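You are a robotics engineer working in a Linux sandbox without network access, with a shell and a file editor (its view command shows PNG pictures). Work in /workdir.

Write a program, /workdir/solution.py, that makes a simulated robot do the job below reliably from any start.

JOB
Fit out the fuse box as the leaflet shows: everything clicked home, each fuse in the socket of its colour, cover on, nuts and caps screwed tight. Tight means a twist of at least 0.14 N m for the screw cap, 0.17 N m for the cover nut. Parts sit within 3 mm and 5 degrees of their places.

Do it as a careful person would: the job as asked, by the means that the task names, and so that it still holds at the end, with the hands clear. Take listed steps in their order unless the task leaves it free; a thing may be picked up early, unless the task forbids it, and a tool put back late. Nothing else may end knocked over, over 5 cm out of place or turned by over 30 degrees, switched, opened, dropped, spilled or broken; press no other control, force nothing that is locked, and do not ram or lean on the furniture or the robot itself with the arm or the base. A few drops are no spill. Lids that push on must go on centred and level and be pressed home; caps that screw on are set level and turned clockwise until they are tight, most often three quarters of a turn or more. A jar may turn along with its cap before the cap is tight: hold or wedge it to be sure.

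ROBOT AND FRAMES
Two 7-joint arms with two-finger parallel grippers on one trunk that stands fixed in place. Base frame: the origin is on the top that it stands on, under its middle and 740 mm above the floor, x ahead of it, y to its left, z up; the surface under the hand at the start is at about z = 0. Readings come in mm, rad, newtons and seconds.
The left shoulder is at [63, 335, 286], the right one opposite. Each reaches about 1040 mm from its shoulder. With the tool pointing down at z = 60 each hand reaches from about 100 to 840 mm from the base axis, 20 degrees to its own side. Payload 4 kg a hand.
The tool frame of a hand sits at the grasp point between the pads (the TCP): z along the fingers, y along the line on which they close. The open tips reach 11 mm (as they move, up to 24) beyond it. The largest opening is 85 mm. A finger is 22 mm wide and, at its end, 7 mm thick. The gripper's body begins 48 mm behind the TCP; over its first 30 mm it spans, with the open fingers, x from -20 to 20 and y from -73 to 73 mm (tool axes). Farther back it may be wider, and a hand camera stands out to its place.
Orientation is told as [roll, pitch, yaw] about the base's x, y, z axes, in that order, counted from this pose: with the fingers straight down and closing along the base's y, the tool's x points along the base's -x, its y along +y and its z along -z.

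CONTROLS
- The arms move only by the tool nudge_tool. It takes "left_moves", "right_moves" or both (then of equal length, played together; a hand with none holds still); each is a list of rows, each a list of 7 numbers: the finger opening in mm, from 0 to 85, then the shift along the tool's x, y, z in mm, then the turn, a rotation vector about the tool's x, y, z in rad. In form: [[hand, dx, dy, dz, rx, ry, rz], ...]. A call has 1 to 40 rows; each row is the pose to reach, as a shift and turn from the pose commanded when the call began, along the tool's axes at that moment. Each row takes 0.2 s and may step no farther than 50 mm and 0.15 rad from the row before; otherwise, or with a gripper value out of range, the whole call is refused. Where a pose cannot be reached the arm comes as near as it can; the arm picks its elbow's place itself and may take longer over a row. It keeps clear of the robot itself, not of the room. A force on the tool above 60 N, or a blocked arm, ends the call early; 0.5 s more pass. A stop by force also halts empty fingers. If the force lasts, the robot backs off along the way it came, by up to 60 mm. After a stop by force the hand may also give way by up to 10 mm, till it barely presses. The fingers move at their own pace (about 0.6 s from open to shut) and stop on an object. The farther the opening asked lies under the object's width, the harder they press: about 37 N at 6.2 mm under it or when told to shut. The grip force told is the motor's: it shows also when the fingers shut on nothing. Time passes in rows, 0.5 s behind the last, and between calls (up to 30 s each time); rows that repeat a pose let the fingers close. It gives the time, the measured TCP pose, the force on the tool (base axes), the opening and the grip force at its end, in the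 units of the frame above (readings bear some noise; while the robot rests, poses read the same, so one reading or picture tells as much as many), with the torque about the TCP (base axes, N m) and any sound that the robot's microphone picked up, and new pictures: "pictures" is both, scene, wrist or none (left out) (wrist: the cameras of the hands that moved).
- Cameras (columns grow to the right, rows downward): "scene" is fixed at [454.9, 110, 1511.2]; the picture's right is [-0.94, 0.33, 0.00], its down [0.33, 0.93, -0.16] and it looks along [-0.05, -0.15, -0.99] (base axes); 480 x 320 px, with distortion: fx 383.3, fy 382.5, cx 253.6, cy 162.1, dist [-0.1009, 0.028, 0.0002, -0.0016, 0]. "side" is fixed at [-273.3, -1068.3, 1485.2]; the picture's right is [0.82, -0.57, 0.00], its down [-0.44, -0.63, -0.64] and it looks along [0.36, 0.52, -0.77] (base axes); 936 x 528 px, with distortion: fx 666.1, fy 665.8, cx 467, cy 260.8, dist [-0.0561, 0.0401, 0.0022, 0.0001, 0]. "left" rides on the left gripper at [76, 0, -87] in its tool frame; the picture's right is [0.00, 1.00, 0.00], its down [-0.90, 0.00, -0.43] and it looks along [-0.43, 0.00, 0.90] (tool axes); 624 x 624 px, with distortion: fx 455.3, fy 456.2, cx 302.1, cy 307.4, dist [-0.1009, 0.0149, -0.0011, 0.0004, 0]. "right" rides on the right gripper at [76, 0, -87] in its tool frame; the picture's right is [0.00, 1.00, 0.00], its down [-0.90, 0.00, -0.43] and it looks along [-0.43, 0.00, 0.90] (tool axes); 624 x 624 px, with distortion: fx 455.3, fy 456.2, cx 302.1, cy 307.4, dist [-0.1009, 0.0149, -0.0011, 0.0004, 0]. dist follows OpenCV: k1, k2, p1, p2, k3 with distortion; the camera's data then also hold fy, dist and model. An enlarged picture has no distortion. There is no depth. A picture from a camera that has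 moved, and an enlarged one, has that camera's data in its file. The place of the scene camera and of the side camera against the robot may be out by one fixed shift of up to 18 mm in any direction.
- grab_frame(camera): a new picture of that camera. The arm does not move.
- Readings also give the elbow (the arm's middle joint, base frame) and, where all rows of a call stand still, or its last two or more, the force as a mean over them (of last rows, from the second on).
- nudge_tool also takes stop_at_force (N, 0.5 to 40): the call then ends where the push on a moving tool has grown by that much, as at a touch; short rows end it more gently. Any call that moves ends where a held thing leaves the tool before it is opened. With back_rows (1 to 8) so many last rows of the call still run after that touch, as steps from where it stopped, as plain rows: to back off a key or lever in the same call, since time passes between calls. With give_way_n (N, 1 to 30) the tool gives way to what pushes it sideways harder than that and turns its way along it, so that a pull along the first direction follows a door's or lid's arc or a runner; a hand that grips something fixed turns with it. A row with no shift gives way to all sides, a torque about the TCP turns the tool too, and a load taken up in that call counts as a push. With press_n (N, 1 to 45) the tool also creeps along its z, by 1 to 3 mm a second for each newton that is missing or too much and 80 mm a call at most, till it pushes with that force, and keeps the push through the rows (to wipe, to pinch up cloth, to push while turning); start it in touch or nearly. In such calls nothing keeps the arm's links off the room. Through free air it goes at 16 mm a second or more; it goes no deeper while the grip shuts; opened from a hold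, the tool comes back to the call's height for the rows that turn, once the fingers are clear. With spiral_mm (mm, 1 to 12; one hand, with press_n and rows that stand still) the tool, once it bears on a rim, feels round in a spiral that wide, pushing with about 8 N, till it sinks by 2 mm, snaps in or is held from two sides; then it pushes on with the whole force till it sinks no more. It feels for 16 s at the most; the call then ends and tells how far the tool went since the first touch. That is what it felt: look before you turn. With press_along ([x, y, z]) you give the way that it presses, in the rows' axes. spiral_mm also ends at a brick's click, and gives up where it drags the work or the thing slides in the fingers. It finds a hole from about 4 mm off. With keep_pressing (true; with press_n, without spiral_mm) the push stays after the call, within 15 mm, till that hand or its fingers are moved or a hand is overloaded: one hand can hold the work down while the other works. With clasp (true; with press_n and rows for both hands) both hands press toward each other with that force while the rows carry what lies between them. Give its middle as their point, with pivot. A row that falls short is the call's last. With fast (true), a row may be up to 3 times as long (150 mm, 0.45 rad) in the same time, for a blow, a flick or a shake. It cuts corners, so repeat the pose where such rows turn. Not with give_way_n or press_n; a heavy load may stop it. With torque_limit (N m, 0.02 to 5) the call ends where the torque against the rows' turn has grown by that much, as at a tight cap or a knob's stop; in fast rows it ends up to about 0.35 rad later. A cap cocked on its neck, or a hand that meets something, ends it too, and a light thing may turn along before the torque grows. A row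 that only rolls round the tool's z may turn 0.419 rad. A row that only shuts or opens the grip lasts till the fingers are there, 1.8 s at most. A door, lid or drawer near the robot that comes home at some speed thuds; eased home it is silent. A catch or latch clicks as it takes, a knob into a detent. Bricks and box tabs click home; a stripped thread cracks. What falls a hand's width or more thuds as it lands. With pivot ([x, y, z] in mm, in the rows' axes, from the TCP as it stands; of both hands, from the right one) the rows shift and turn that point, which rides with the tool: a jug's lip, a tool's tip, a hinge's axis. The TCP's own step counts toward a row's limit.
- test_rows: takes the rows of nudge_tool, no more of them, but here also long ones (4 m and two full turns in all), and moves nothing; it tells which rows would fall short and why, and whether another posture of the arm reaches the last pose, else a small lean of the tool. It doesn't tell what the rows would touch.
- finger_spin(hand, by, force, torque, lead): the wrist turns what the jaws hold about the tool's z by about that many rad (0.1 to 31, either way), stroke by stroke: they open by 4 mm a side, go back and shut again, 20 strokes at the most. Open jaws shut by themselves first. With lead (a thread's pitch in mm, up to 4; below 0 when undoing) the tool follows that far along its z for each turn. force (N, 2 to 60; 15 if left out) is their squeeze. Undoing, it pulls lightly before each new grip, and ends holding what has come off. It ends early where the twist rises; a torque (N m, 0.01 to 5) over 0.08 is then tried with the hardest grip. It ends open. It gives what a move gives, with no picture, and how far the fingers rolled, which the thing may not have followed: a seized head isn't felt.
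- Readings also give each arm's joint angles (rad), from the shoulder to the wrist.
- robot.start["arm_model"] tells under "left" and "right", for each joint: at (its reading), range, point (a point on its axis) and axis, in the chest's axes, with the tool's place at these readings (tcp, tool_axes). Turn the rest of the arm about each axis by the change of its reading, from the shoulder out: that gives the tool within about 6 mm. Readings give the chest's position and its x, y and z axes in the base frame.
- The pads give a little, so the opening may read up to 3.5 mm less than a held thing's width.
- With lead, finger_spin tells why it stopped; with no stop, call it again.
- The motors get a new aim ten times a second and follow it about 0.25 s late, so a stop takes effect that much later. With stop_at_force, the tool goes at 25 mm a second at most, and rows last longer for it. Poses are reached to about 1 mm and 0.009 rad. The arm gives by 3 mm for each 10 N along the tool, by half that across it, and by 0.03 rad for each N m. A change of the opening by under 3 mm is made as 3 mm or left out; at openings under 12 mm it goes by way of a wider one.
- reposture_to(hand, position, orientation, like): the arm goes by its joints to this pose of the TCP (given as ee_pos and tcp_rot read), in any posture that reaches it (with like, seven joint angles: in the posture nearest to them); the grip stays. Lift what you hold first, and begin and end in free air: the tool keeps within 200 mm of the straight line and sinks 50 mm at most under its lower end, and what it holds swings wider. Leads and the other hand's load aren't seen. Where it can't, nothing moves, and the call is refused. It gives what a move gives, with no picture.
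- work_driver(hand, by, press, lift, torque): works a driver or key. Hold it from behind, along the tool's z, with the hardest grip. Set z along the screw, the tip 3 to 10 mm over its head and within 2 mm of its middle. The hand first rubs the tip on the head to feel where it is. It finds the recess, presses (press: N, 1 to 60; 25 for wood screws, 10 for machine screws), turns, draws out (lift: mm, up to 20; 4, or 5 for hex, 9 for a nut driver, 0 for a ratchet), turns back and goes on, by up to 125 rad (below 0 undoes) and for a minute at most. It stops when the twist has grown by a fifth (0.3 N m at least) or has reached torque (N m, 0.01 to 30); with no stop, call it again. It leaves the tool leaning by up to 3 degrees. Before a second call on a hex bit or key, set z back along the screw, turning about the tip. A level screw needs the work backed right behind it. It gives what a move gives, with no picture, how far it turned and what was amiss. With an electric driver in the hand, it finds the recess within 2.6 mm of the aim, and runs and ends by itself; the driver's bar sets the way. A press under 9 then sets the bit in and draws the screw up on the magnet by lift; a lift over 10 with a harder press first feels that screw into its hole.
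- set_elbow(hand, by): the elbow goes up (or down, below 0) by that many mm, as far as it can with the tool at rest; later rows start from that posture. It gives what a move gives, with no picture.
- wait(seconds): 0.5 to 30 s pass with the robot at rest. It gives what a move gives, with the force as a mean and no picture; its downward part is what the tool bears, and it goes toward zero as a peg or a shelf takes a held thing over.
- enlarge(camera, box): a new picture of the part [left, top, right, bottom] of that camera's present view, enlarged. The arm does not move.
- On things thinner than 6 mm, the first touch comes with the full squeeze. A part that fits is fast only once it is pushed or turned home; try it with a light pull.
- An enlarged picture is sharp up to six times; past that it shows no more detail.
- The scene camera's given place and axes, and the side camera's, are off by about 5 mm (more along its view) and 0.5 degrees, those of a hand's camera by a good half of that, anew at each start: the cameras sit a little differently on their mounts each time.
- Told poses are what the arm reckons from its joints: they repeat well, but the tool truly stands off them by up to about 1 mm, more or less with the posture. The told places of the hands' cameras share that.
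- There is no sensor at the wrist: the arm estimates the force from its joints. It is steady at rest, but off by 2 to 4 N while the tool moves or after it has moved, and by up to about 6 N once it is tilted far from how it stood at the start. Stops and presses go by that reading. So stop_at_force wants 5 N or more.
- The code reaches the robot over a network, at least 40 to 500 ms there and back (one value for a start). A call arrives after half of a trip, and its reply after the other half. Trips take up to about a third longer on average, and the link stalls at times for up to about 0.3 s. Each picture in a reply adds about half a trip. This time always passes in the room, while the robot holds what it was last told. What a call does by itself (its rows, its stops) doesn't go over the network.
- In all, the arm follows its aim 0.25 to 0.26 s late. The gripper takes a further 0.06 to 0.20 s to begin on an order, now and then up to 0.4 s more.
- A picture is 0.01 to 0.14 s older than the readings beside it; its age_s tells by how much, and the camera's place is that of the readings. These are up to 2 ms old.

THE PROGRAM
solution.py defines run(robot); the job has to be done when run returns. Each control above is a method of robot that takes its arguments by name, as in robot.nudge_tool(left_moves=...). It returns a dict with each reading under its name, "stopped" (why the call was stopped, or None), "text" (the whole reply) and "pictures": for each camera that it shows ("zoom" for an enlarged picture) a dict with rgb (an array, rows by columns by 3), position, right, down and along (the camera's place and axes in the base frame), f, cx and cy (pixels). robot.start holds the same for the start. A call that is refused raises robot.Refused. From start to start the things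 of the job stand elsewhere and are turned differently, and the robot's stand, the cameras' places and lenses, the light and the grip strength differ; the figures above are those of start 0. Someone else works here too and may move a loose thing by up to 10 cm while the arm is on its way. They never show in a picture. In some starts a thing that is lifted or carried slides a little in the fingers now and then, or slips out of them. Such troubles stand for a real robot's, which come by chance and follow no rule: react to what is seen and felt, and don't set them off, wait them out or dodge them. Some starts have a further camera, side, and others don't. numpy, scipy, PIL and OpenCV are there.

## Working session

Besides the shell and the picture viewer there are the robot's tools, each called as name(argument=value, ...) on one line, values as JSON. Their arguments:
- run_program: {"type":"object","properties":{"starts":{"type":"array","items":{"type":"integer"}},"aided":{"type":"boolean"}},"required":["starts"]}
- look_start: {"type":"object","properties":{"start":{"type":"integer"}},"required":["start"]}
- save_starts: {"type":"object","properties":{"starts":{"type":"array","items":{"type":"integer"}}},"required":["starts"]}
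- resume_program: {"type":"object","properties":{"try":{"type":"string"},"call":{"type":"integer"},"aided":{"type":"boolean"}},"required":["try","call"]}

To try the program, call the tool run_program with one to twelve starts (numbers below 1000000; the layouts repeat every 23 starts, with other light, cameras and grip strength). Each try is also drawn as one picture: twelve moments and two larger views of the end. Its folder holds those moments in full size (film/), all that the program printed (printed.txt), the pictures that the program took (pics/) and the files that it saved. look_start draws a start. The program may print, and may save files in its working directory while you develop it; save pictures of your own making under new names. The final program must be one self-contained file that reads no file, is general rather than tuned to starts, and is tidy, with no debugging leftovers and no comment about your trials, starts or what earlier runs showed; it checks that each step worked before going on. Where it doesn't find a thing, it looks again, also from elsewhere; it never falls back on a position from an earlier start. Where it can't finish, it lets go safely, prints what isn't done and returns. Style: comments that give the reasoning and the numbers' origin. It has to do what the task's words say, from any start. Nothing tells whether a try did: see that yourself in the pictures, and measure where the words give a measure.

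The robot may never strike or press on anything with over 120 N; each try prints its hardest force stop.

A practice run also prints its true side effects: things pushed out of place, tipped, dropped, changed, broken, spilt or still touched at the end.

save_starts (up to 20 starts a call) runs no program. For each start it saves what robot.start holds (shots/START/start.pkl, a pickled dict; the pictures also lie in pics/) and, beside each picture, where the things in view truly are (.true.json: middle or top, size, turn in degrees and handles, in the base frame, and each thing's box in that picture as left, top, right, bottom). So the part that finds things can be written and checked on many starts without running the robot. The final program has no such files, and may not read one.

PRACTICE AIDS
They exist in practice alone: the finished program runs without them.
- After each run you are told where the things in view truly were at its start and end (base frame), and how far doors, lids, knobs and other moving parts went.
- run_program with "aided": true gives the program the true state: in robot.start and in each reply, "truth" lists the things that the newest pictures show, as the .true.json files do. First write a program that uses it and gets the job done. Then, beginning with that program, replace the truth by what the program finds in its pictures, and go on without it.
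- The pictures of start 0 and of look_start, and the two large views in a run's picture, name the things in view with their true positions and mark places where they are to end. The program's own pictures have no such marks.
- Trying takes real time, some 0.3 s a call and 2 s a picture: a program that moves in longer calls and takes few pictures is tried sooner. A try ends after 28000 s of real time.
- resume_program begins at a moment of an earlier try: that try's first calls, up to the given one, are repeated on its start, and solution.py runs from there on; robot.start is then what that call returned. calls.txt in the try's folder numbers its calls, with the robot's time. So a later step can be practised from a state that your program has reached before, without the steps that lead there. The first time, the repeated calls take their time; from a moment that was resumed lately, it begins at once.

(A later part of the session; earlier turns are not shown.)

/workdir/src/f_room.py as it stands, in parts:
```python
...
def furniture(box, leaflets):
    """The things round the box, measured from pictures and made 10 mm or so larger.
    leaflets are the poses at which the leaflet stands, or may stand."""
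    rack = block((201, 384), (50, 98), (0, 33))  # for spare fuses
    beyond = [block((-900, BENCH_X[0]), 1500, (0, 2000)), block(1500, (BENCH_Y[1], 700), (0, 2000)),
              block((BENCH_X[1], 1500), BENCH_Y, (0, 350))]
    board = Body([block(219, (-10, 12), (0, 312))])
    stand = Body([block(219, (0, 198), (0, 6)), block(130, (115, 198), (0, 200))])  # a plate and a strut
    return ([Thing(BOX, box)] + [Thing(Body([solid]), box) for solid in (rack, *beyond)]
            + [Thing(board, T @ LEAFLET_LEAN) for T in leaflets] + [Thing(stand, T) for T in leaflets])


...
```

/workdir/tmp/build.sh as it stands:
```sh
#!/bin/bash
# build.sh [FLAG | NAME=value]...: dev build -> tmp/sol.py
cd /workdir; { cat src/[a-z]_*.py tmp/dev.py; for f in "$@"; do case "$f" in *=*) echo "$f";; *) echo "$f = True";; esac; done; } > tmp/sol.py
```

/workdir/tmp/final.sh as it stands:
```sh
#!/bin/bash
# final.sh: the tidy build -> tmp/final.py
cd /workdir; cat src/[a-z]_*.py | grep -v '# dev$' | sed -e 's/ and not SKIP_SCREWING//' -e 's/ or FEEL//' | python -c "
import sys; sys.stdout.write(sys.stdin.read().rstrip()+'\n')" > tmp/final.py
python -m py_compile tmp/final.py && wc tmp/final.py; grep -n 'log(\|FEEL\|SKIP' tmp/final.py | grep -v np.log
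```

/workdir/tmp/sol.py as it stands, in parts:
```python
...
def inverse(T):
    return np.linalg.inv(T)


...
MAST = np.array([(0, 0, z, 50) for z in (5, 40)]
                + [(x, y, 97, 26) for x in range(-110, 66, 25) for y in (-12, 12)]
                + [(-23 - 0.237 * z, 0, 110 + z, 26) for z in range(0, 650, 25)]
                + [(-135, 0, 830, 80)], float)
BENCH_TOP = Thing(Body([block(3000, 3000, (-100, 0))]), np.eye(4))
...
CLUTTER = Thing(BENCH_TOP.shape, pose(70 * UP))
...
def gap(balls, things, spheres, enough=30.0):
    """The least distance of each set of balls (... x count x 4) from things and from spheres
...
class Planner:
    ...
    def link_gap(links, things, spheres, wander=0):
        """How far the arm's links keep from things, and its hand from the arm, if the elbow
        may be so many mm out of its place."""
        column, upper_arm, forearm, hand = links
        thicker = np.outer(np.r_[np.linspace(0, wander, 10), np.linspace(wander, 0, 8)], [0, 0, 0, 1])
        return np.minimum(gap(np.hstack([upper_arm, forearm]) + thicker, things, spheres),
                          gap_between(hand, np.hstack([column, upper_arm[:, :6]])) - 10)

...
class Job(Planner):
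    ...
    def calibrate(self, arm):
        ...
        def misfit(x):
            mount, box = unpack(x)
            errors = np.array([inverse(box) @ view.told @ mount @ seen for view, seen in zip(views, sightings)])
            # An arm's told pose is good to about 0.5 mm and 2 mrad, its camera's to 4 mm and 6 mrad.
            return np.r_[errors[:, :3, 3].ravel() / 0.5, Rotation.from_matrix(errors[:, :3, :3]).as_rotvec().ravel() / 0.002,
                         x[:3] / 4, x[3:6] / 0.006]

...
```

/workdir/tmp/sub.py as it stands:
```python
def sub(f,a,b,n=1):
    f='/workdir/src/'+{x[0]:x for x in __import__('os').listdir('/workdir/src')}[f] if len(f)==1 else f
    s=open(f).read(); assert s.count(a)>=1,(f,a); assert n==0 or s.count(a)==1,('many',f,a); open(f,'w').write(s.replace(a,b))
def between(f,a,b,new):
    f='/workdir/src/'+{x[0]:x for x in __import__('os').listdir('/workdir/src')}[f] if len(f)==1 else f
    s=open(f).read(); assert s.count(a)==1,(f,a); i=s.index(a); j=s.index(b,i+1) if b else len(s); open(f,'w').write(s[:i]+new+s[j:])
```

```bash
cd /workdir; cat src/h_plan.py
```

```text
# ------------------------------------------------------------------------------ planning

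# Out of the way: the arm stands nearly straight up over its own foot.
PARKED = np.array([0, -0.05, 0, 0.55, 0, 0.6, 0])
FOLDED = np.array([0, 0, 0, 1.4, 0, 1.7, 0])  # the hand hangs 470 mm high, 320 mm from the foot
TUCKED = np.array([0, -0.35, 0, 1.55, 0, 1.9, 0])  # elbow and hand are both 150 mm from the foot
ARM_MARGIN = [0, 0, 0, 10]  # the robot stops short when one arm comes about this near to the other
BACK = 110.0  # a part this far ahead of its grip is in the middle of the hand camera's picture
LIFT = 110.0  # lifted this far, a part passes over the tallest things (96 mm)
HAND_CHANGE = 12.0  # seconds that it takes to park one arm and bring out the other
ONE_MORE_PICK = 35.0  # seconds, with an allowance for what may go wrong in it

# Places on the bench, 20 mm apart, as far as the arms reach.
CELLS = np.array(list(itertools.product(range(-260, 861, 20), range(-1060, 861, 20), [0])), float)


# What a visit is for.  RESCUE is to take a part from a tight place, with next to no margins.
TAKE, RESCUE, LEAVE, FIT = range(4)


class Visit:
    """How an arm comes to a part that stands at a pose, to take it or to leave it there.

    free and laden are the tool's ways out from there, with open fingers and with the part;
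    q, q_free and q_laden are the postures there and at their outer ends.
    """

    def __init__(self, arm, grip, at, purpose, opening, lifts):
        self.arm, self.grip, self.at, self.purpose, self.opening = arm, grip, at, purpose, opening
        self.T = at @ grip.T
        back = self.T @ pose((0, 0, -BACK))
        self.free = [back] if back[2, 3] > 125 else [back, raised(back, 150 - back[2, 3])]
        self.laden = [raised(self.T, LIFT)] if lifts else self.free
        self.q = self.q_free = self.q_laden = None
        self.cost = None


def lean_cost(tools):
    """Leaning costs room and sureness; like all costs here it is reckoned in seconds."""
    return 8 * np.arccos(-tools[..., 2, 2].clip(-1, 1)) ** 2


class Planner:
    """Knows what stands where, and finds grips, postures and routes that keep clear of it."""

    def __init__(self, arms):
        self.arms, self.in_use = arms, None
        self.box, self.furniture, self.parts = None, UNKNOWN_ROOM, []
        self.chance = np.random.default_rng(0)
        # The rest of the robot while an arm works: the mast and the other arm, parked.
        self.spheres = {self.other(arm): np.vstack(
            [MAST, np.hstack(arm.chain.balls(PARKED[None], hand_balls(WIDEST)))[0] + ARM_MARGIN]) for arm in arms}
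        self.shunned = []  # arms with postures that have been tried without success

    def things(self, but=None):
        """The things whose places are known."""
        return self.furniture + [part for part in self.parts if part is not but and not part.doubted]

    def other(self, arm):
        return self.arms[arm is self.arms[0]]

    def on_bench(self, points, margin=0):
        x, y, _ = placed(inverse(self.box), points).T
        return ((x > BENCH_X[0] + margin) & (x < BENCH_X[1] - margin)
                & (y > BENCH_Y[0] + margin) & (y < BENCH_Y[1] - margin))

    @staticmethod
    def link_gap(links, things, spheres, wander=0):
        """How far the arm's links keep from things, and its hand from the arm, if the elbow
        may be so many mm out of its place."""
        column, upper_arm, forearm, hand = links
        thicker = np.outer(np.r_[np.linspace(0, wander, 10), np.linspace(wander, 0, 8)], [0, 0, 0, 1])
        return np.minimum(gap(np.hstack([upper_arm, forearm]) + thicker, things, spheres),
                          gap_between(hand, np.hstack([column, upper_arm[:, :6]])) - 10)

    def room_at(self, arm, q, spheres):
        """For postures q, the clearance of the whole arm and its load: from the known things
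        in one row, and from the clutter in another."""
        links, things = arm.chain.balls(q, arm.carried()), self.things(but=arm.part)
        return np.array([np.minimum(gap(links[3], things + [BENCH_TOP], spheres), self.link_gap(links, things, spheres)),
                         gap(links[3], [CLUTTER], MAST)])

    def posture(self, arm, T, coming_from):
        """The handiest posture for a pose in free air, or None."""
        postures, awkward = arm.chain.postures(T)
        for i in np.argsort(awkward + travel_time(coming_from, postures))[:6]:
            q = arm.chain.follow(postures[i], T[None])
            if q is not None and self.room_at(arm, q, self.spheres[arm]).min() > 20:
                return q[0]
        return None

    def route(self, arm, goal, refused):
        """Postures by which the arm gets to the goal posture, the first not among refused; or None.

        reposture_to moves all joints evenly, and wants the tool within 200 mm of the straight
        line and at most 50 mm under its lower end.  This is a search for the quickest such
        legs, through raised and random postures, each leg checked when it comes up.
        """
        chain, spheres = arm.chain, np.vstack([MAST, self.other(arm).balls() + ARM_MARGIN])

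        def passable(a, b):
            q = np.linspace(a, b, int(np.abs(b - a).max() / 0.03) + 3)
            tcp = chain.tool(q)[:, :3, 3]
            way = unit(tcp[-1] - tcp[0] + 1e-6)
            nearest = tcp[0] + np.outer(np.clip((tcp - tcp[0]) @ way, 0, length(tcp[-1] - tcp[0])), way)
            if length(tcp - nearest).max() > 170 or tcp[:, 2].min() < min(tcp[0, 2], tcp[-1, 2]) - 30:
                return False
            room = self.room_at(arm, q, spheres)
            # Near an end that has less than 15 mm of room, that has to do.
            needed = np.min([np.full(room.shape, 15.0)]
                            + [room[:, [i]] - 3 + 0.1 * length(tcp - tcp[i]) for i, end in ((0, a), (-1, b))
                               if end is arm.q or end is goal], 0)
            return (room > needed).all()

        ends = np.array([arm.q, goal])
        lifted = [chain.follow(q, raised(chain.tool(q), np.array([height]))) for q in ends for height in (70, 160, 280)]
        near = np.vstack([ends, *(q for q in lifted if q is not None)])
        # Joint 1 swings the arm round at one height.  Joints 2, 4 and 6 draw it in, folded or
        # straight up, so that it can swing round freely.
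        swung = [near + [swing, 0, 0, 0, 0, 0, 0] for swing in (-0.5, 0.5)]
        line = np.linspace(*ends, 5)
        folded, straight = (np.where(np.arange(7) % 2, np.copysign(q, line), line) for q in (FOLDED, PARKED))
        between = np.vstack([(line + folded) / 2, (folded + straight) / 2])
        # Tucked in, with its wrist as at either end, it even swings past a wall beside its foot.
        tucked = [[swing, TUCKED[1] * np.sign(np.cos(q[2])), q[2], TUCKED[3], q[4], np.copysign(TUCKED[5], q[5]), q[6]]
                  for swing in line[:, 0] for q in ends]
        vias = np.vstack([line[1:-1], near[2:], *swung, folded, straight, between, tucked,
                          np.repeat(between, 4, 0) + self.chance.normal(0, 0.3, (40, 7)),
                          np.repeat(ends, 15, 0) + self.chance.normal(0, 0.2, (30, 7))])
        vias = vias[(chain.margin(vias) > 0.1) & (np.abs(vias[:, 5]) > WRIST_BEND)
                    & (chain.stretch(chain.tool(vias)) < STRETCH) & (self.room_at(arm, vias, spheres).min(0) > 20)]
        stops, reached = [arm.q, goal, *vias], set()
        # A load is carried low, so that it comes to no harm if it falls.
        tolls = 0.01 * chain.tool(np.array(stops))[:, 2, 3] * (arm.part is not None)
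        queue = [(0.0, 0.0, [0])]
        while queue:
            _, time, path = heapq.heappop(queue)
            here = stops[path[-1]]
            if path[-1] in reached or len(path) > 1 and not passable(stops[path[-2]], here):
                continue
            if len(path) == 2 and any(np.array_equal(here, q) for q in refused):
                continue
            if here is goal:
                return [stops[i] for i in path[1:]]
            reached.add(path[-1])
            for i, q in enumerate(stops):
                if i not in reached:
                    then = time + travel_time(here, q) + tolls[i]
                    heapq.heappush(queue, (then + (q is not goal) * travel_time(q, goal), then, path + [i]))
        return None

    def visit(self, arm, part, grip, poses, coming_from, purpose, tolls=0):
        """The best visit to the part in this grip, standing at one of poses; or None.
        Its cost takes in the pose's toll, and the way from a posture if one is given."""
        tools, tolls = poses @ grip.T, tolls + np.zeros(len(poses))
        taking, bold = purpose in (TAKE, RESCUE), purpose == RESCUE
        # The hand leans by 60 degrees at most, and its fingers close within 17 (or 40) of the level.
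        usable = (tools[:, 2, 2] < -0.48) & (np.abs(tools[:, 2, 1]) < (0.65 if bold else 0.3)) & (tolls < np.inf)
        poses, tools, tolls = poses[usable], tools[usable], tolls[usable]
        if len(poses) == 0:
            return None
        things, spheres = self.things(but=part), self.spheres[arm]

        def room(balls, offsets):
            if purpose == FIT:  # there the tips are meant to come close to the part's seat
                balls = balls[balls[:, 3] > 4]
            return gap(balls_at(offsets, balls), things, spheres, 10.0).min(0)

        steps = np.array([0, 8, 18, 30, 45, 65, 85, BACK])
        backing = tools @ pose(np.outer(-steps, UP))[:, None]
        shut = hand_balls(grip.width, padding=3)
        lifts = room(shut, raised(tools, steps[:, None] * LIFT / BACK)) > 1.5
        # 8 mm a side round the part if there is room, else 4, or if need be 1.5.
        openings = np.minimum(grip.width + np.array([16, 8, 3] if bold else [16, 8]), WIDEST)
        rooms = np.minimum([room(hand_balls(o, padding=3), backing) for o in openings], room(shut, tools[None]))
        rooms *= gap(balls_at(tools, shut), [BENCH_TOP], MAST) > 0.3
        cramped = 1.5 * np.maximum(8 - rooms, 0) + 10 * np.maximum(1.5 - rooms, 0) + [[0], [2], [10]][:len(openings)]
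        cramped[rooms <= (0.2 if bold else 1.5)] = np.inf
        costs = tolls + lean_cost(tools) + cramped.min(0) + 4 * ~lifts + grip.doubt
        if taking:
            # The camera has to see the whole part, and judges its place badly from the side.
            corners = part.shape.centre + 0.6 * CUBE * part.shape.bounds
            lines = np.linspace(placed(inverse(grip.T), corners), arm.camera_pose[:3, 3] - BACK * UP, 12)
            costs += 15 * (room(np.c_[lines.reshape(-1, 3), np.full(96, 4)], tools[None]) <= 0)
            steep = -(tools @ arm.camera_pose)[:, 2, 2]
            costs += np.where(steep > 0.5, 15 * np.maximum(0.7 - steep, 0), np.inf)

        options = []
        for i in np.flatnonzero(costs < np.inf):
            postures, awkward = arm.chain.postures(tools[i])
            total = costs[i] + awkward
            if coming_from is not None:
                flips = (not taking) & (postures[:, 5] * coming_from[5] < 0)
                total += travel_time(coming_from, postures) + 6 * flips
            for shunning, q in self.shunned:
                total += 15 * (shunning is arm) * (np.abs(postures - q).max(1) < 0.5)
            options += [(total[j], i, postures[j]) for j in np.argsort(total)[:3]]
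        best = None
        for cost, i, q in sorted(options, key=lambda option: option[0])[:16]:
            if best and best.cost <= cost:
                break
            visit = Visit(arm, grip, poses[i], purpose, openings[cramped[:, i].argmin()], lifts[i])
            q = arm.chain.follow(q, np.array([visit.T, visit.free[0], visit.free[-1], visit.laden[-1]]))
            if q is None or (q[:, 5] * np.sign(q[0, 5])).min() < WRIST_BEND:
                continue
            # In straight moves the elbow is the robot's to place.
            link_room = self.link_gap(arm.chain.balls(q, shut), things, spheres, wander=12).min()
            visit.q, _, visit.q_free, visit.q_laden = q
            visit.cost = cost + 0.7 * max(20 - link_room, 0)
            if link_room > 5 and not (best and best.cost <= visit.cost):
                best = visit
        return best

    def free_spots(self, part, near):
        """Places on the bench with room for a part and the fingers, each with its cost for
        being cramped or out of the way; the handiest first."""
        cells = CELLS[self.on_bench(CELLS, 90)]
        feet = np.array([[*arm.chain.shoulder[:2], 10, 100] for arm in self.arms])
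        radius = length(part.shape.bounds[:2])
        room = gap(np.c_[cells + 5 * UP, np.full(len(cells), radius)][:, None],
                   self.things(but=part), np.vstack([MAST, feet]), 90.0)
        # An arm moves most freely at about 450 mm from its foot.
        ease = np.min([np.abs(length(cells[:, :2] - foot[:2]) - 450) for foot in feet], 0)
        costs = (length(cells - part.centre) + length(cells - near) + 3 * ease) / 150 + (90 - room) / 8
        spots = []
        for i in np.argsort(costs):
            if room[i] > 25 and len(spots) < 25 and all(length(cells[i] - spot) > 80 for spot, _ in spots):
                spots.append((cells[i], costs[i]))
        return spots

    def plan(self, part, goal):
        """The next pick and place for a part, and whether that takes it to its goal; or None.

        A part goes into the box upright, held from straight above.  If it can't be taken like
        that where it is, it is first stood on a free spot; and if it can't be taken for that
        either, it is laid down another way round.  So it is home after up to two more moves."""
        kind, spots = part.kind, self.free_spots(part, goal[:3, 3])
        deep = [grip for grip in kind.grips if not grip.doubt]
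        stands = [(pose(spot, turn(2, circle(12))) @ rest, toll) for rest in kind.rests for spot, toll in spots]

        def leave(arm, grip, moves, coming_from=None, least=np.inf):
            """The best visit that leaves the part so many moves from home, their cost included."""
            if moves == 0:
                return self.visit(arm, part, grip, kind.equivalents(goal), coming_from, FIT) if grip.fits else None
            best, later = None, min(remaining(a, g, moves - 1) for a in self.arms for g in deep)
            for i, (poses, toll) in enumerate(stands[:len(spots)] if moves == 1 else stands):
                visit = (toll + later + lean_cost(poses[0] @ grip.T) < least
                         and self.visit(arm, part, grip, poses, coming_from, LEAVE))
                if visit and toll + later + visit.cost < least:
                    after = np.min([onward(a, i, moves - 1) + HAND_CHANGE * (a is not arm) for a in self.arms], 0)
                    visit = self.visit(arm, part, grip, poses, coming_from, LEAVE, toll + after)
                    if visit and visit.cost < least:
                        best, least = visit, visit.cost
            return best

        @functools.cache
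        def remaining(arm, grip, moves):
            visit = leave(arm, grip, moves)
            return visit.cost if visit else np.inf

        @functools.cache
        def onward(arm, stand, moves):
            """What it costs for an arm to go on from each of a stand's poses."""
            poses = stands[stand][0]
            costs = np.full(1 if kind.is_round and abs(poses[0, 2, 2]) > 0.9 else len(poses), np.inf)
            for grip in sorted(deep, key=lambda grip: remaining(arm, grip, moves)):
                for i in np.flatnonzero(costs > remaining(arm, grip, moves) + 3):
                    pick = self.visit(arm, part, grip, kind.equivalents(poses[i]), None, TAKE)
                    if pick:
                        costs[i] = min(costs[i], pick.cost + remaining(arm, grip, moves))
            return np.resize(costs, len(poses))

        def cost(pick):
            return pick.cost + HAND_CHANGE * (pick.arm is not self.in_use)

        best, least = None, np.inf
        for purpose, grips in ((TAKE, deep), (RESCUE, kind.grips)):
            picks = [self.visit(arm, part, grip, kind.equivalents(part.T), arm.q, purpose)
                     for arm in self.arms for grip in grips]
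            for moves, pick in itertools.product(range(3), sorted(filter(None, picks), key=cost)[:24]):
                before = cost(pick) + moves * ONE_MORE_PICK
                # A spot's toll and the pick there come to 10 s at the least.
                place = before + 10 * moves < least and leave(pick.arm, pick.grip, moves, pick.q_laden, least - before)
                if place and before + place.cost < least:
                    best, least = (pick, place, moves == 0), before + place.cost
            if best:
                break
        return best
```

```bash
cd /workdir/tmp; sed -i 's/  # for spare fuses/  # the empty fuse rack/' ../src/f_room.py; bash final.sh; python lint.py; awk 'length>120{print FILENAME": "FNR": "$0}' final.py
```

```text
  2149  14677 111823 tmp/final.py
unused def run 2137
unused global _ 295
long 1405 121
long 1763 121
long 1813 125
final.py: 1405:         return np.array([np.minimum(gap(links[3], things + [BENCH_TOP], spheres), self.link_gap(links, things, spheres)),
final.py: 1763:                   @ inverse(arm.camera_pose) for lean in (-side, side)] for roll in circle(12) for side in (-0.25, 0.25)]
final.py: 1813:             return np.r_[errors[:, :3, 3].ravel() / 0.5, Rotation.from_matrix(errors[:, :3, :3]).as_rotvec().ravel() / 0.002,
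```

```bash
cd /workdir/tmp; cat > e90.py <<'EOF'
from sub import *
sub('h', """        return np.array([np.minimum(gap(links[3], things + [BENCH_TOP], spheres), self.link_gap(links, things, spheres)),
                         gap(links[3], [CLUTTER], MAST)])""",
"""        known = np.minimum(gap(links[3], things + [BENCH_TOP], spheres), self.link_gap(links, things, spheres))
        return np.array([known, gap(links[3], [CLUTTER], MAST)])""")
sub('i', """                  @ inverse(arm.camera_pose) for lean in (-side, side)] for roll in circle(12) for side in (-0.25, 0.25)]""",
"""                  @ inverse(arm.camera_pose) for lean in (-side, side)]
                 for roll in circle(12) for side in (-0.25, 0.25)]""")
sub('i', """            # An arm's told pose is good to about 0.5 mm and 2 mrad, its camera's to 4 mm and 6 mrad.
            return np.r_[errors[:, :3, 3].ravel() / 0.5, Rotation.from_matrix(errors[:, :3, :3]).as_rotvec().ravel() / 0.002,
                         x[:3] / 4, x[3:6] / 0.006]""",
"""            shifts, turns = errors[:, :3, 3], Rotation.from_matrix(errors[:, :3, :3]).as_rotvec()
            # An arm's told pose is good to about 0.5 mm and 2 mrad, its camera's to 4 mm and 6 mrad.
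            return np.r_[shifts.ravel() / 0.5, turns.ravel() / 0.002, x[:3] / 4, x[3:6] / 0.006]""")
EOF
python e90.py; bash final.sh; python lint.py; bash build.sh GO_ON LIMIT=8000; python -m py_compile sol.py && cp sol.py ../solution.py; tail -3 ../solution.py; cp -r ../src src_028
```

```text
  2150  14685 111854 tmp/final.py
unused def run 2138
unused global _ 295
FEEL = SKIP_SCREWING = SURVEY_ONLY = GO_ON = False; DROP = []; ODD = []; DROP_SHARE = 1; STEPS = 99; LIMIT = 20000
GO_ON = True
LIMIT=8000
```

run_program(starts=[235,237,231,250,239,241,230,240,243,248])

```text
start 235: the program ran to its end; ended at 2167 s after 689 calls; force stops 0; side effects: none; picture: runs/028_start235/film.png
truly, at the start (base frame, mm): bottle fuse middle [506.0, 133.0, 25.0], turned 121.0 degrees; bottle fuse middle [288.0, -222.0, 25.0], turned -26.0 degrees; bottle fuse middle [246.0, 83.0, 25.0], turned 23.0 degrees; bottle fuse middle [710.0, -58.0, 25.0], turned -109.0 degrees; fuse box cover middle [424.0, 510.0, 35.0], turned -93.0 degrees; screw cap middle [516.0, 186.0, 17.0], turned 84.0 degrees; screw cap middle [705.0, -193.0, 17.0], turned 142.0 degrees; screw cap middle [375.0, -304.0, 17.0], turned 153.0 degrees; screw cap middle [590.0, -244.0, 17.0], turned 68.0 degrees; main switch middle [507.0, -339.0, 18.0], turned 77.0 degrees; earth-leakage breaker middle [133.0, 198.0, 18.0], turned 111.0 degrees; staircase timer middle [366.0, -177.0, 18.0], turned -89.0 degrees; bell transformer middle [278.0, -92.0, 18.0], turned -83.0 degrees; neutral bar middle [120.0, -75.0, 7.0], turned -171.0 degrees; earth bar middle [189.0, 1.0, 7.0], turned 39.0 degrees; cable grommet middle [153.0, 465.0, 13.0], turned 27.0 degrees
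truly, at the end (base frame, mm): bottle fuse middle [441.0, 252.0, 63.0], turned 121.0 degrees; bottle fuse middle [441.0, 194.0, 63.0], turned -71.0 degrees; bottle fuse middle [441.0, 136.0, 63.0], turned -7.0 degrees; bottle fuse middle [441.0, 78.0, 63.0], turned -94.0 degrees; fuse box cover middle [376.0, 165.0, 52.0], turned -90.0 degrees; screw cap middle [441.0, 252.0, 79.0], turned 101.0 degrees; screw cap middle [441.0, 78.0, 79.0], turned 176.0 degrees; screw cap middle [441.0, 136.0, 79.0], turned -174.0 degrees; screw cap middle [441.0, 194.0, 79.0], turned 73.0 degrees; main switch middle [325.0, 223.0, 57.0], turned -90.0 degrees; earth-leakage breaker middle [325.0, 184.0, 57.0], turned -90.0 degrees; staircase timer middle [325.0, 145.0, 55.0], turned -90.0 degrees; bell transformer middle [325.0, 106.0, 52.0], turned -90.0 degrees; neutral bar middle [325.0, 268.0, 30.0], turned 90.0 degrees; earth bar middle [325.0, 62.0, 30.0], turned 90.0 degrees; cable grommet middle [395.0, 107.0, 30.0], turned -123.0 degrees
689 END sim 2167 real 3490

start 237: the program ran to its end; ended at 2155 s after 661 calls; force stops 0; side effects: none; picture: runs/028_start237/film.png
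truly, at the start (base frame, mm): bottle fuse middle [512.0, -320.0, 25.0], turned -4.0 degrees; bottle fuse middle [205.0, -30.0, 25.0], turned 138.0 degrees; bottle fuse middle [392.0, -357.0, 25.0], turned -31.0 degrees; bottle fuse middle [164.0, -236.0, 25.0], turned -158.0 degrees; fuse box cover middle [428.0, 284.0, 35.0], turned -88.0 degrees; screw cap middle [491.0, -205.0, 17.0], turned -149.0 degrees; screw cap middle [464.0, -533.0, 17.0], turned 140.0 degrees; screw cap middle [536.0, -378.0, 17.0], turned -2.0 degrees; screw cap middle [580.0, -311.0, 17.0], turned -84.0 degrees; main switch middle [295.0, -376.0, 18.0], turned -70.0 degrees; earth-leakage breaker middle [290.0, -226.0, 38.0], turned -81.0 degrees; staircase timer middle [166.0, -456.0, 18.0], turned 51.0 degrees; bell transformer middle [367.0, -519.0, 18.0], turned 106.0 degrees; neutral bar middle [311.0, -283.0, 7.0], turned -84.0 degrees; earth bar middle [159.0, -170.0, 7.0], turned 70.0 degrees; cable grommet middle [218.0, 138.0, 13.0], turned -81.0 degrees
truly, at the end (base frame, mm): bottle fuse middle [441.0, 52.0, 63.0], turned -4.0 degrees; bottle fuse middle [442.0, -6.0, 63.0], turned 93.0 degrees; bottle fuse middle [441.0, -64.0, 63.0], turned -16.0 degrees; bottle fuse middle [441.0, -122.0, 63.0], turned -128.0 degrees; fuse box cover middle [375.0, -36.0, 52.0], turned -90.0 degrees; screw cap middle [441.0, 52.0, 79.0], turned 139.0 degrees; screw cap middle [441.0, -122.0, 79.0], turned -113.0 degrees; screw cap middle [441.0, -64.0, 79.0], turned 2.0 degrees; screw cap middle [441.0, -6.0, 79.0], turned -20.0 degrees; main switch middle [325.0, 23.0, 57.0], turned -90.0 degrees; earth-leakage breaker middle [325.0, -16.0, 57.0], turned -90.0 degrees; staircase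 timer middle [325.0, -55.0, 55.0], turned -90.0 degrees; bell transformer middle [325.0, -94.0, 52.0], turned -91.0 degrees; neutral bar middle [325.0, 68.0, 30.0], turned 90.0 degrees; earth bar middle [325.0, -138.0, 30.0], turned 90.0 degrees; cover nut middle [393.0, -145.0, 76.0], turned -115.0 degrees
661 END sim 2155 real 3266

start 231: the program ran to its end; ended at 2231 s after 717 calls; force stops 0; side effects: none; picture: runs/028_start231/film.png
truly, at the start (base frame, mm): bottle fuse middle [477.0, -1.0, 25.0], turned -14.0 degrees; bottle fuse middle [552.0, -402.0, 25.0], turned 10.0 degrees; bottle fuse middle [270.0, -346.0, 25.0], turned -57.0 degrees; bottle fuse middle [234.0, -238.0, 25.0], turned 129.0 degrees; fuse box cover middle [334.0, 345.0, 35.0], turned -98.0 degrees; screw cap middle [470.0, -251.0, 17.0], turned -18.0 degrees; screw cap middle [543.0, -245.0, 17.0], turned -65.0 degrees; screw cap middle [291.0, -255.0, 17.0], turned 175.0 degrees; screw cap middle [618.0, -273.0, 17.0], turned 108.0 degrees; main switch middle [162.0, -415.0, 18.0], turned -24.0 degrees; earth-leakage breaker middle [118.0, -64.0, 18.0], turned 179.0 degrees; staircase timer middle [473.0, -492.0, 18.0], turned -67.0 degrees; bell transformer middle [47.0, -171.0, 18.0], turned 97.0 degrees; neutral bar middle [480.0, -383.0, 7.0], turned -71.0 degrees; earth bar middle [149.0, -202.0, 7.0], turned 177.0 degrees; cable grommet middle [73.0, 250.0, 13.0], turned 44.0 degrees
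truly, at the end (base frame, mm): bottle fuse middle [391.0, 102.0, 63.0], turned -44.0 degrees; bottle fuse middle [391.0, 44.0, 63.0], turned 56.0 degrees; bottle fuse middle [391.0, -14.0, 63.0], turned -72.0 degrees; bottle fuse middle [391.0, -72.0, 63.0], turned 129.0 degrees; fuse box cover middle [325.0, 15.0, 52.0], turned -90.0 degrees; screw cap middle [391.0, 44.0, 79.0], turned 30.0 degrees; screw cap middle [391.0, -14.0, 79.0], turned -66.0 degrees; screw cap middle [391.0, 102.0, 79.0], turned 176.0 degrees; screw cap middle [391.0, -72.0, 79.0], turned 141.0 degrees; main switch middle [275.0, 73.0, 57.0], turned -90.0 degrees; earth-leakage breaker middle [275.0, 34.0, 57.0], turned -90.0 degrees; staircase timer middle [275.0, -5.0, 55.0], turned -90.0 degrees; bell transformer middle [275.0, -44.0, 52.0], turned -90.0 degrees; neutral bar middle [275.0, 118.0, 30.0], turned -90.0 degrees; cable grommet middle [345.0, 15.0, 30.0], turned 103.0 degrees; cable grommet middle [345.0, 73.0, 30.0], turned -109.0 degrees
717 END sim 2231 real 3639

start 250: the program ran to its end; ended at 2489 s after 796 calls; force stops 0; side effects: none; picture: runs/028_start250/film.png
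truly, at the start (base frame, mm): bottle fuse middle [309.0, -629.0, 25.0], turned -88.0 degrees; bottle fuse middle [139.0, -403.0, 25.0], turned 10.0 degrees; bottle fuse middle [-32.0, -379.0, 25.0], turned 62.0 degrees; bottle fuse middle [382.0, -471.0, 25.0], turned -90.0 degrees; fuse box cover middle [271.0, 212.0, 35.0], turned -71.0 degrees; screw cap middle [358.0, -362.0, 17.0], turned 176.0 degrees; screw cap middle [517.0, -461.0, 17.0], turned 93.0 degrees; screw cap middle [225.0, -673.0, 17.0], turned 146.0 degrees; screw cap middle [226.0, -546.0, 17.0], turned -84.0 degrees; main switch middle [127.0, -509.0, 38.0], turned -90.0 degrees; earth-leakage breaker middle [227.0, -419.0, 18.0], turned 166.0 degrees; staircase timer middle [133.0, -682.0, 18.0], turned 109.0 degrees; bell transformer middle [401.0, -677.0, 18.0], turned 158.0 degrees; neutral bar middle [-33.0, -541.0, 7.0], turned -154.0 degrees; earth bar middle [-29.0, -256.0, 7.0], turned 119.0 degrees; cable grommet middle [-100.0, -71.0, 13.0], turned 165.0 degrees
truly, at the end (base frame, mm): bottle fuse middle [291.0, -98.0, 63.0], turned -13.0 degrees; bottle fuse middle [291.0, -156.0, 63.0], turned 85.0 degrees; bottle fuse middle [291.0, -213.0, 63.0], turned -121.0 degrees; bottle fuse middle [291.0, -272.0, 63.0], turned -61.0 degrees; fuse box cover middle [225.0, -186.0, 52.0], turned -90.0 degrees; screw cap middle [291.0, -98.0, 79.0], turned -104.0 degrees; screw cap middle [291.0, -214.0, 79.0], turned 83.0 degrees; screw cap middle [291.0, -272.0, 79.0], turned -163.0 degrees; screw cap middle [291.0, -156.0, 79.0], turned 40.0 degrees; main switch middle [175.0, -126.0, 57.0], turned -91.0 degrees; earth-leakage breaker middle [175.0, -166.0, 57.0], turned -89.0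 degrees; staircase timer middle [175.0, -204.0, 55.0], turned -90.0 degrees; bell transformer middle [175.0, -243.0, 52.0], turned -90.0 degrees; neutral bar middle [175.0, -82.0, 30.0], turned -90.0 degrees; earth bar middle [175.0, -288.0, 30.0], turned 90.0 degrees; cable grommet middle [245.0, -185.0, 30.0], turned -32.0 degrees
796 END sim 2489 real 4076

start 239: the program ran to its end; ended at 2258 s after 680 calls; force stops 0; side effects: none; picture: runs/028_start239/film.png
truly, at the start (base frame, mm): bottle fuse middle [183.0, -173.0, 25.0], turned -180.0 degrees; bottle fuse middle [165.0, -296.0, 25.0], turned -102.0 degrees; bottle fuse middle [132.0, -385.0, 25.0], turned 113.0 degrees; bottle fuse middle [604.0, -421.0, 25.0], turned 166.0 degrees; fuse box cover middle [383.0, 277.0, 35.0], turned -11.0 degrees; screw cap middle [364.0, -493.0, 17.0], turned 92.0 degrees; screw cap middle [668.0, -478.0, 17.0], turned 132.0 degrees; screw cap middle [362.0, -313.0, 17.0], turned 25.0 degrees; screw cap middle [203.0, -478.0, 17.0], turned 47.0 degrees; main switch middle [653.0, -614.0, 18.0], turned 104.0 degrees; earth-leakage breaker middle [257.0, -388.0, 18.0], turned -11.0 degrees; staircase timer middle [491.0, -629.0, 18.0], turned 42.0 degrees; bell transformer middle [234.0, -664.0, 18.0], turned -13.0 degrees; neutral bar middle [383.0, -597.0, 7.0], turned 79.0 degrees; earth bar middle [365.0, -420.0, 7.0], turned -142.0 degrees; cable grommet middle [253.0, 107.0, 13.0], turned 6.0 degrees
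truly, at the end (base frame, mm): bottle fuse middle [441.0, -48.0, 63.0], turned -180.0 degrees; bottle fuse middle [441.0, -107.0, 63.0], turned -87.0 degrees; bottle fuse middle [441.0, -164.0, 63.0], turned 83.0 degrees; bottle fuse middle [441.0, -222.0, 63.0], turned 167.0 degrees; fuse box cover middle [375.0, -134.0, 52.0], turned -90.0 degrees; screw cap middle [441.0, -106.0, 79.0], turned 156.0 degrees; screw cap middle [441.0, -164.0, 79.0], turned -163.0 degrees; screw cap middle [441.0, -48.0, 79.0], turned 69.0 degrees; screw cap middle [441.0, -222.0, 79.0], turned 139.0 degrees; main switch middle [325.0, -77.0, 57.0], turned -90.0 degrees; earth-leakage breaker middle [325.0, -116.0, 57.0], turned -90.0 degrees; staircase timer middle [325.0, -155.0, 55.0], turned -90.0 degrees; bell transformer middle [325.0, -194.0, 52.0], turned -90.0 degrees; neutral bar middle [325.0, -32.0, 30.0], turned -90.0 degrees; earth bar middle [325.0, -238.0, 30.0], turned -90.0 degrees; cable grommet middle [395.0, -135.0, 30.0], turned 67.0 degrees
680 END sim 2258 real 3404

start 241: the program ran to its end; ended at 2071 s after 681 calls; force stops 0; side effects: none; picture: runs/028_start241/film.png
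truly, at the start (base frame, mm): bottle fuse middle [473.0, -294.0, 25.0], turned 5.0 degrees; bottle fuse middle [537.0, -505.0, 25.0], turned -170.0 degrees; bottle fuse middle [653.0, -515.0, 25.0], turned 175.0 degrees; bottle fuse middle [476.0, -143.0, 25.0], turned -114.0 degrees; fuse box cover middle [371.0, 140.0, 35.0], turned -83.0 degrees; screw cap middle [600.0, -436.0, 17.0], turned 142.0 degrees; screw cap middle [596.0, -591.0, 17.0], turned -129.0 degrees; screw cap middle [160.0, -256.0, 17.0], turned -130.0 degrees; screw cap middle [460.0, -687.0, 17.0], turned 148.0 degrees; main switch middle [306.0, -670.0, 18.0], turned -120.0 degrees; earth-leakage breaker middle [59.0, -448.0, 18.0], turned -90.0 degrees; staircase timer middle [109.0, -629.0, 18.0], turned 1.0 degrees; bell transformer middle [294.0, -545.0, 18.0], turned 129.0 degrees; neutral bar middle [268.0, -434.0, 7.0], turned 174.0 degrees; earth bar middle [186.0, -360.0, 7.0], turned 36.0 degrees; cable grommet middle [202.0, 187.0, 13.0], turned -142.0 degrees
truly, at the end (base frame, mm): bottle fuse middle [391.0, -98.0, 63.0], turned 50.0 degrees; bottle fuse middle [390.0, -156.0, 63.0], turned -155.0 degrees; bottle fuse middle [391.0, -214.0, 63.0], turned 159.0 degrees; bottle fuse middle [391.0, -272.0, 63.0], turned -145.0 degrees; fuse box cover middle [325.0, -185.0, 52.0], turned -90.0 degrees; screw cap middle [391.0, -156.0, 79.0], turned -153.0 degrees; screw cap middle [391.0, -214.0, 79.0], turned -127.0 degrees; screw cap middle [391.0, -98.0, 79.0], turned -130.0 degrees; screw cap middle [391.0, -272.0, 79.0], turned -164.0 degrees; main switch middle [275.0, -127.0, 57.0], turned -90.0 degrees; earth-leakage breaker middle [275.0, -166.0, 57.0], turned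 -90.0 degrees; staircase timer middle [275.0, -205.0, 55.0], turned -90.0 degrees; bell transformer middle [275.0, -244.0, 52.0], turned -90.0 degrees; neutral bar middle [275.0, -82.0, 30.0], turned 90.0 degrees; earth bar middle [275.0, -288.0, 30.0], turned 90.0 degrees; cable grommet middle [345.0, -185.0, 30.0], turned -143.0 degrees
681 END sim 2071 real 3289

start 230: the program ran to its end; ended at 2324 s after 709 calls; force stops 0; side effects: none; picture: runs/028_start230/film.png
truly, at the start (base frame, mm): bottle fuse middle [518.0, -553.0, 25.0], turned -115.0 degrees; bottle fuse middle [341.0, -336.0, 25.0], turned 7.0 degrees; bottle fuse middle [427.0, -522.0, 25.0], turned 135.0 degrees; bottle fuse middle [226.0, -461.0, 25.0], turned 143.0 degrees; fuse box cover middle [380.0, 267.0, 35.0], turned -90.0 degrees; screw cap middle [533.0, -198.0, 17.0], turned 4.0 degrees; screw cap middle [304.0, -253.0, 17.0], turned 141.0 degrees; screw cap middle [375.0, -271.0, 17.0], turned 158.0 degrees; screw cap middle [517.0, -368.0, 17.0], turned -155.0 degrees; main switch middle [325.0, -406.0, 38.0], turned -105.0 degrees; earth-leakage breaker middle [337.0, -534.0, 18.0], turned 85.0 degrees; staircase timer middle [677.0, -311.0, 18.0], turned -161.0 degrees; bell transformer middle [182.0, -281.0, 18.0], turned -60.0 degrees; neutral bar middle [194.0, -160.0, 7.0], turned -126.0 degrees; earth bar middle [205.0, -51.0, 7.0], turned -73.0 degrees; cable grommet middle [129.0, 8.0, 13.0], turned -136.0 degrees
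truly, at the end (base frame, mm): bottle fuse middle [441.0, 51.0, 63.0], turned -85.0 degrees; bottle fuse middle [441.0, -6.0, 63.0], turned 11.0 degrees; bottle fuse middle [441.0, -64.0, 63.0], turned 165.0 degrees; bottle fuse middle [441.0, -122.0, 63.0], turned 112.0 degrees; fuse box cover middle [376.0, -34.0, 52.0], turned -90.0 degrees; screw cap middle [441.0, 52.0, 79.0], turned 68.0 degrees; screw cap middle [441.0, -6.0, 79.0], turned -168.0 degrees; screw cap middle [441.0, -64.0, 79.0], turned -156.0 degrees; screw cap middle [441.0, -122.0, 79.0], turned -95.0 degrees; main switch middle [325.0, 23.0, 57.0], turned -90.0 degrees; earth-leakage breaker middle [325.0, -16.0, 57.0], turned -90.0 degrees; staircase timer middle [325.0, -55.0, 55.0], turned -90.0 degrees; bell transformer middle [325.0, -94.0, 52.0], turned -90.0 degrees; neutral bar middle [325.0, 68.0, 30.0], turned -90.0 degrees; earth bar middle [325.0, -138.0, 30.0], turned 90.0 degrees; cable grommet middle [395.0, 23.0, 30.0], turned -111.0 degrees
709 END sim 2324 real 3654

start 240: the program ran to its end; ended at 2442 s after 746 calls; force stops 0; side effects: none; picture: runs/028_start240/film.png
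truly, at the start (base frame, mm): bottle fuse middle [426.0, -308.0, 25.0], turned -23.0 degrees; bottle fuse middle [475.0, -273.0, 25.0], turned 51.0 degrees; bottle fuse middle [76.0, 48.0, 25.0], turned 14.0 degrees; bottle fuse middle [210.0, -374.0, 25.0], turned -153.0 degrees; fuse box cover middle [385.0, 532.0, 35.0], turned 74.0 degrees; screw cap middle [399.0, -51.0, 17.0], turned 111.0 degrees; screw cap middle [310.0, -289.0, 17.0], turned 168.0 degrees; screw cap middle [576.0, -119.0, 17.0], turned -68.0 degrees; screw cap middle [525.0, -266.0, 17.0], turned -84.0 degrees; main switch middle [209.0, -230.0, 18.0], turned 177.0 degrees; earth-leakage breaker middle [9.0, -136.0, 18.0], turned 102.0 degrees; staircase timer middle [328.0, -141.0, 18.0], turned 162.0 degrees; bell transformer middle [248.0, -89.0, 18.0], turned -151.0 degrees; neutral bar middle [509.0, -370.0, 7.0], turned 160.0 degrees; earth bar middle [58.0, 113.0, 7.0], turned 130.0 degrees; cable grommet middle [187.0, 423.0, 13.0], turned 167.0 degrees
truly, at the end (base frame, mm): bottle fuse middle [392.0, 202.0, 63.0], turned 53.0 degrees; bottle fuse middle [391.0, 144.0, 63.0], turned 81.0 degrees; bottle fuse middle [391.0, 86.0, 63.0], turned 14.0 degrees; bottle fuse middle [391.0, 28.0, 63.0], turned 163.0 degrees; fuse box cover middle [325.0, 115.0, 52.0], turned -90.0 degrees; screw cap middle [391.0, 202.0, 79.0], turned 159.0 degrees; screw cap middle [391.0, 86.0, 79.0], turned -86.0 degrees; screw cap middle [391.0, 144.0, 79.0], turned 21.0 degrees; screw cap middle [391.0, 28.0, 79.0], turned -38.0 degrees; main switch middle [275.0, 173.0, 57.0], turned -90.0 degrees; earth-leakage breaker middle [275.0, 134.0, 57.0], turned -90.0 degrees; staircase timer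 middle [275.0, 95.0, 55.0], turned -90.0 degrees; bell transformer middle [275.0, 56.0, 52.0], turned -90.0 degrees; neutral bar middle [275.0, 218.0, 30.0], turned 90.0 degrees; earth bar middle [275.0, 12.0, 30.0], turned -89.0 degrees; cable grommet middle [345.0, 57.0, 30.0], turned 76.0 degrees
746 END sim 2442 real 3753

start 243: the program ran to its end; ended at 4582 s after 1144 calls; force stops 0; side effects: none; picture: runs/028_start243/film.png
truly, at the start (base frame, mm): bottle fuse middle [211.0, -188.0, 25.0], turned 57.0 degrees; bottle fuse middle [540.0, -444.0, 25.0], turned -40.0 degrees; bottle fuse middle [169.0, -172.0, 25.0], turned 79.0 degrees; bottle fuse middle [265.0, -239.0, 25.0], turned 140.0 degrees; fuse box cover middle [470.0, 364.0, 35.0], turned -1.0 degrees; screw cap middle [175.0, -92.0, 17.0], turned -153.0 degrees; screw cap middle [517.0, -275.0, 17.0], turned -89.0 degrees; screw cap middle [510.0, -494.0, 17.0], turned -6.0 degrees; screw cap middle [157.0, -326.0, 17.0], turned -104.0 degrees; main switch middle [340.0, -345.0, 18.0], turned -53.0 degrees; earth-leakage breaker middle [337.0, -246.0, 18.0], turned 91.0 degrees; staircase timer middle [333.0, -496.0, 18.0], turned 99.0 degrees; bell transformer middle [602.0, -267.0, 18.0], turned 146.0 degrees; neutral bar middle [535.0, -361.0, 7.0], turned 45.0 degrees; earth bar middle [435.0, -485.0, 7.0], turned -131.0 degrees; cable grommet middle [220.0, 455.0, 13.0], turned -100.0 degrees
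truly, at the end (base frame, mm): bottle fuse middle [211.0, -188.0, 25.0], turned 57.0 degrees; bottle fuse middle [540.0, -444.0, 25.0], turned -40.0 degrees; bottle fuse middle [169.0, -172.0, 25.0], turned 79.0 degrees; bottle fuse middle [265.0, -239.0, 25.0], turned 140.0 degrees; fuse box cover middle [470.0, 364.0, 35.0], turned -1.0 degrees; screw cap middle [175.0, -92.0, 17.0], turned -153.0 degrees; screw cap middle [517.0, -275.0, 17.0], turned -89.0 degrees; screw cap middle [510.0, -494.0, 17.0], turned -6.0 degrees; screw cap middle [157.0, -326.0, 17.0], turned -104.0 degrees; main switch middle [250.0, -380.0, 18.0], turned -59.0 degrees; earth-leakage breaker middle [337.0, -246.0, 18.0], turned 91.0 degrees; staircase timer middle [333.0, -496.0, 18.0], turned 99.0 degrees; bell transformer middle [602.0, -267.0, 18.0], turned 146.0 degrees; neutral bar middle [325.0, 118.0, 30.0], turned -90.0 degrees; earth bar middle [325.0, -88.0, 30.0], turned 90.0 degrees; cable grommet middle [101.0, 119.0, 13.0], turned -40.0 degrees
1146 tolist(),
                                    orientation=angles.tolist(), like=q.tolist())
  File "solution.py", line 2196, in call
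    if _tm.time() - _S['t0'] > LIMIT: raise RuntimeError('time limit')
                                      ^^^^^^^^^^^^^^^^^^^^^^^^^^^^^^^^
RuntimeError: time limit

1146 END sim 4582 real 8049 ['grommet', 'grommet']

start 248: the program ran to its end; ended at 2083 s after 702 calls; force stops 0; side effects: none; picture: runs/028_start248/film.png
truly, at the start (base frame, mm): bottle fuse middle [381.0, -25.0, 25.0], turned 98.0 degrees; bottle fuse middle [170.0, -269.0, 25.0], turned 52.0 degrees; bottle fuse middle [333.0, -234.0, 25.0], turned -75.0 degrees; bottle fuse middle [223.0, -6.0, 25.0], turned 112.0 degrees; fuse box cover middle [414.0, 462.0, 35.0], turned -95.0 degrees; screw cap middle [525.0, -120.0, 17.0], turned -106.0 degrees; screw cap middle [589.0, -152.0, 17.0], turned 170.0 degrees; screw cap middle [628.0, -88.0, 17.0], turned 77.0 degrees; screw cap middle [498.0, -272.0, 17.0], turned 93.0 degrees; main switch middle [337.0, -112.0, 18.0], turned -168.0 degrees; earth-leakage breaker middle [164.0, 63.0, 18.0], turned 88.0 degrees; staircase timer middle [600.0, -301.0, 18.0], turned -35.0 degrees; bell transformer middle [128.0, -150.0, 18.0], turned -40.0 degrees; neutral bar middle [277.0, -213.0, 7.0], turned -26.0 degrees; earth bar middle [343.0, -385.0, 7.0], turned -121.0 degrees; cable grommet middle [188.0, 326.0, 13.0], turned -134.0 degrees
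truly, at the end (base frame, mm): bottle fuse middle [441.0, 252.0, 63.0], turned 53.0 degrees; bottle fuse middle [441.0, 193.0, 63.0], turned 157.0 degrees; bottle fuse middle [441.0, 135.0, 63.0], turned -15.0 degrees; bottle fuse middle [440.0, 78.0, 63.0], turned 112.0 degrees; fuse box cover middle [375.0, 164.0, 52.0], turned -90.0 degrees; screw cap middle [441.0, 252.0, 79.0], turned -72.0 degrees; screw cap middle [441.0, 136.0, 79.0], turned 175.0 degrees; screw cap middle [441.0, 194.0, 79.0], turned 169.0 degrees; screw cap middle [441.0, 78.0, 79.0], turned 82.0 degrees; main switch middle [325.0, 223.0, 57.0], turned -90.0 degrees; earth-leakage breaker middle [325.0, 184.0, 57.0], turned -90.0 degrees; staircase timer middle [325.0, 145.0, 55.0], turned -90.0 degrees; bell transformer middle [325.0, 106.0, 52.0], turned -90.0 degrees; neutral bar middle [325.0, 268.0, 30.0], turned -90.0 degrees; earth bar middle [325.0, 62.0, 30.0], turned 90.0 degrees; cable grommet middle [395.0, 223.0, 30.0], turned 166.0 degrees
702 END sim 2083 real 3495
```

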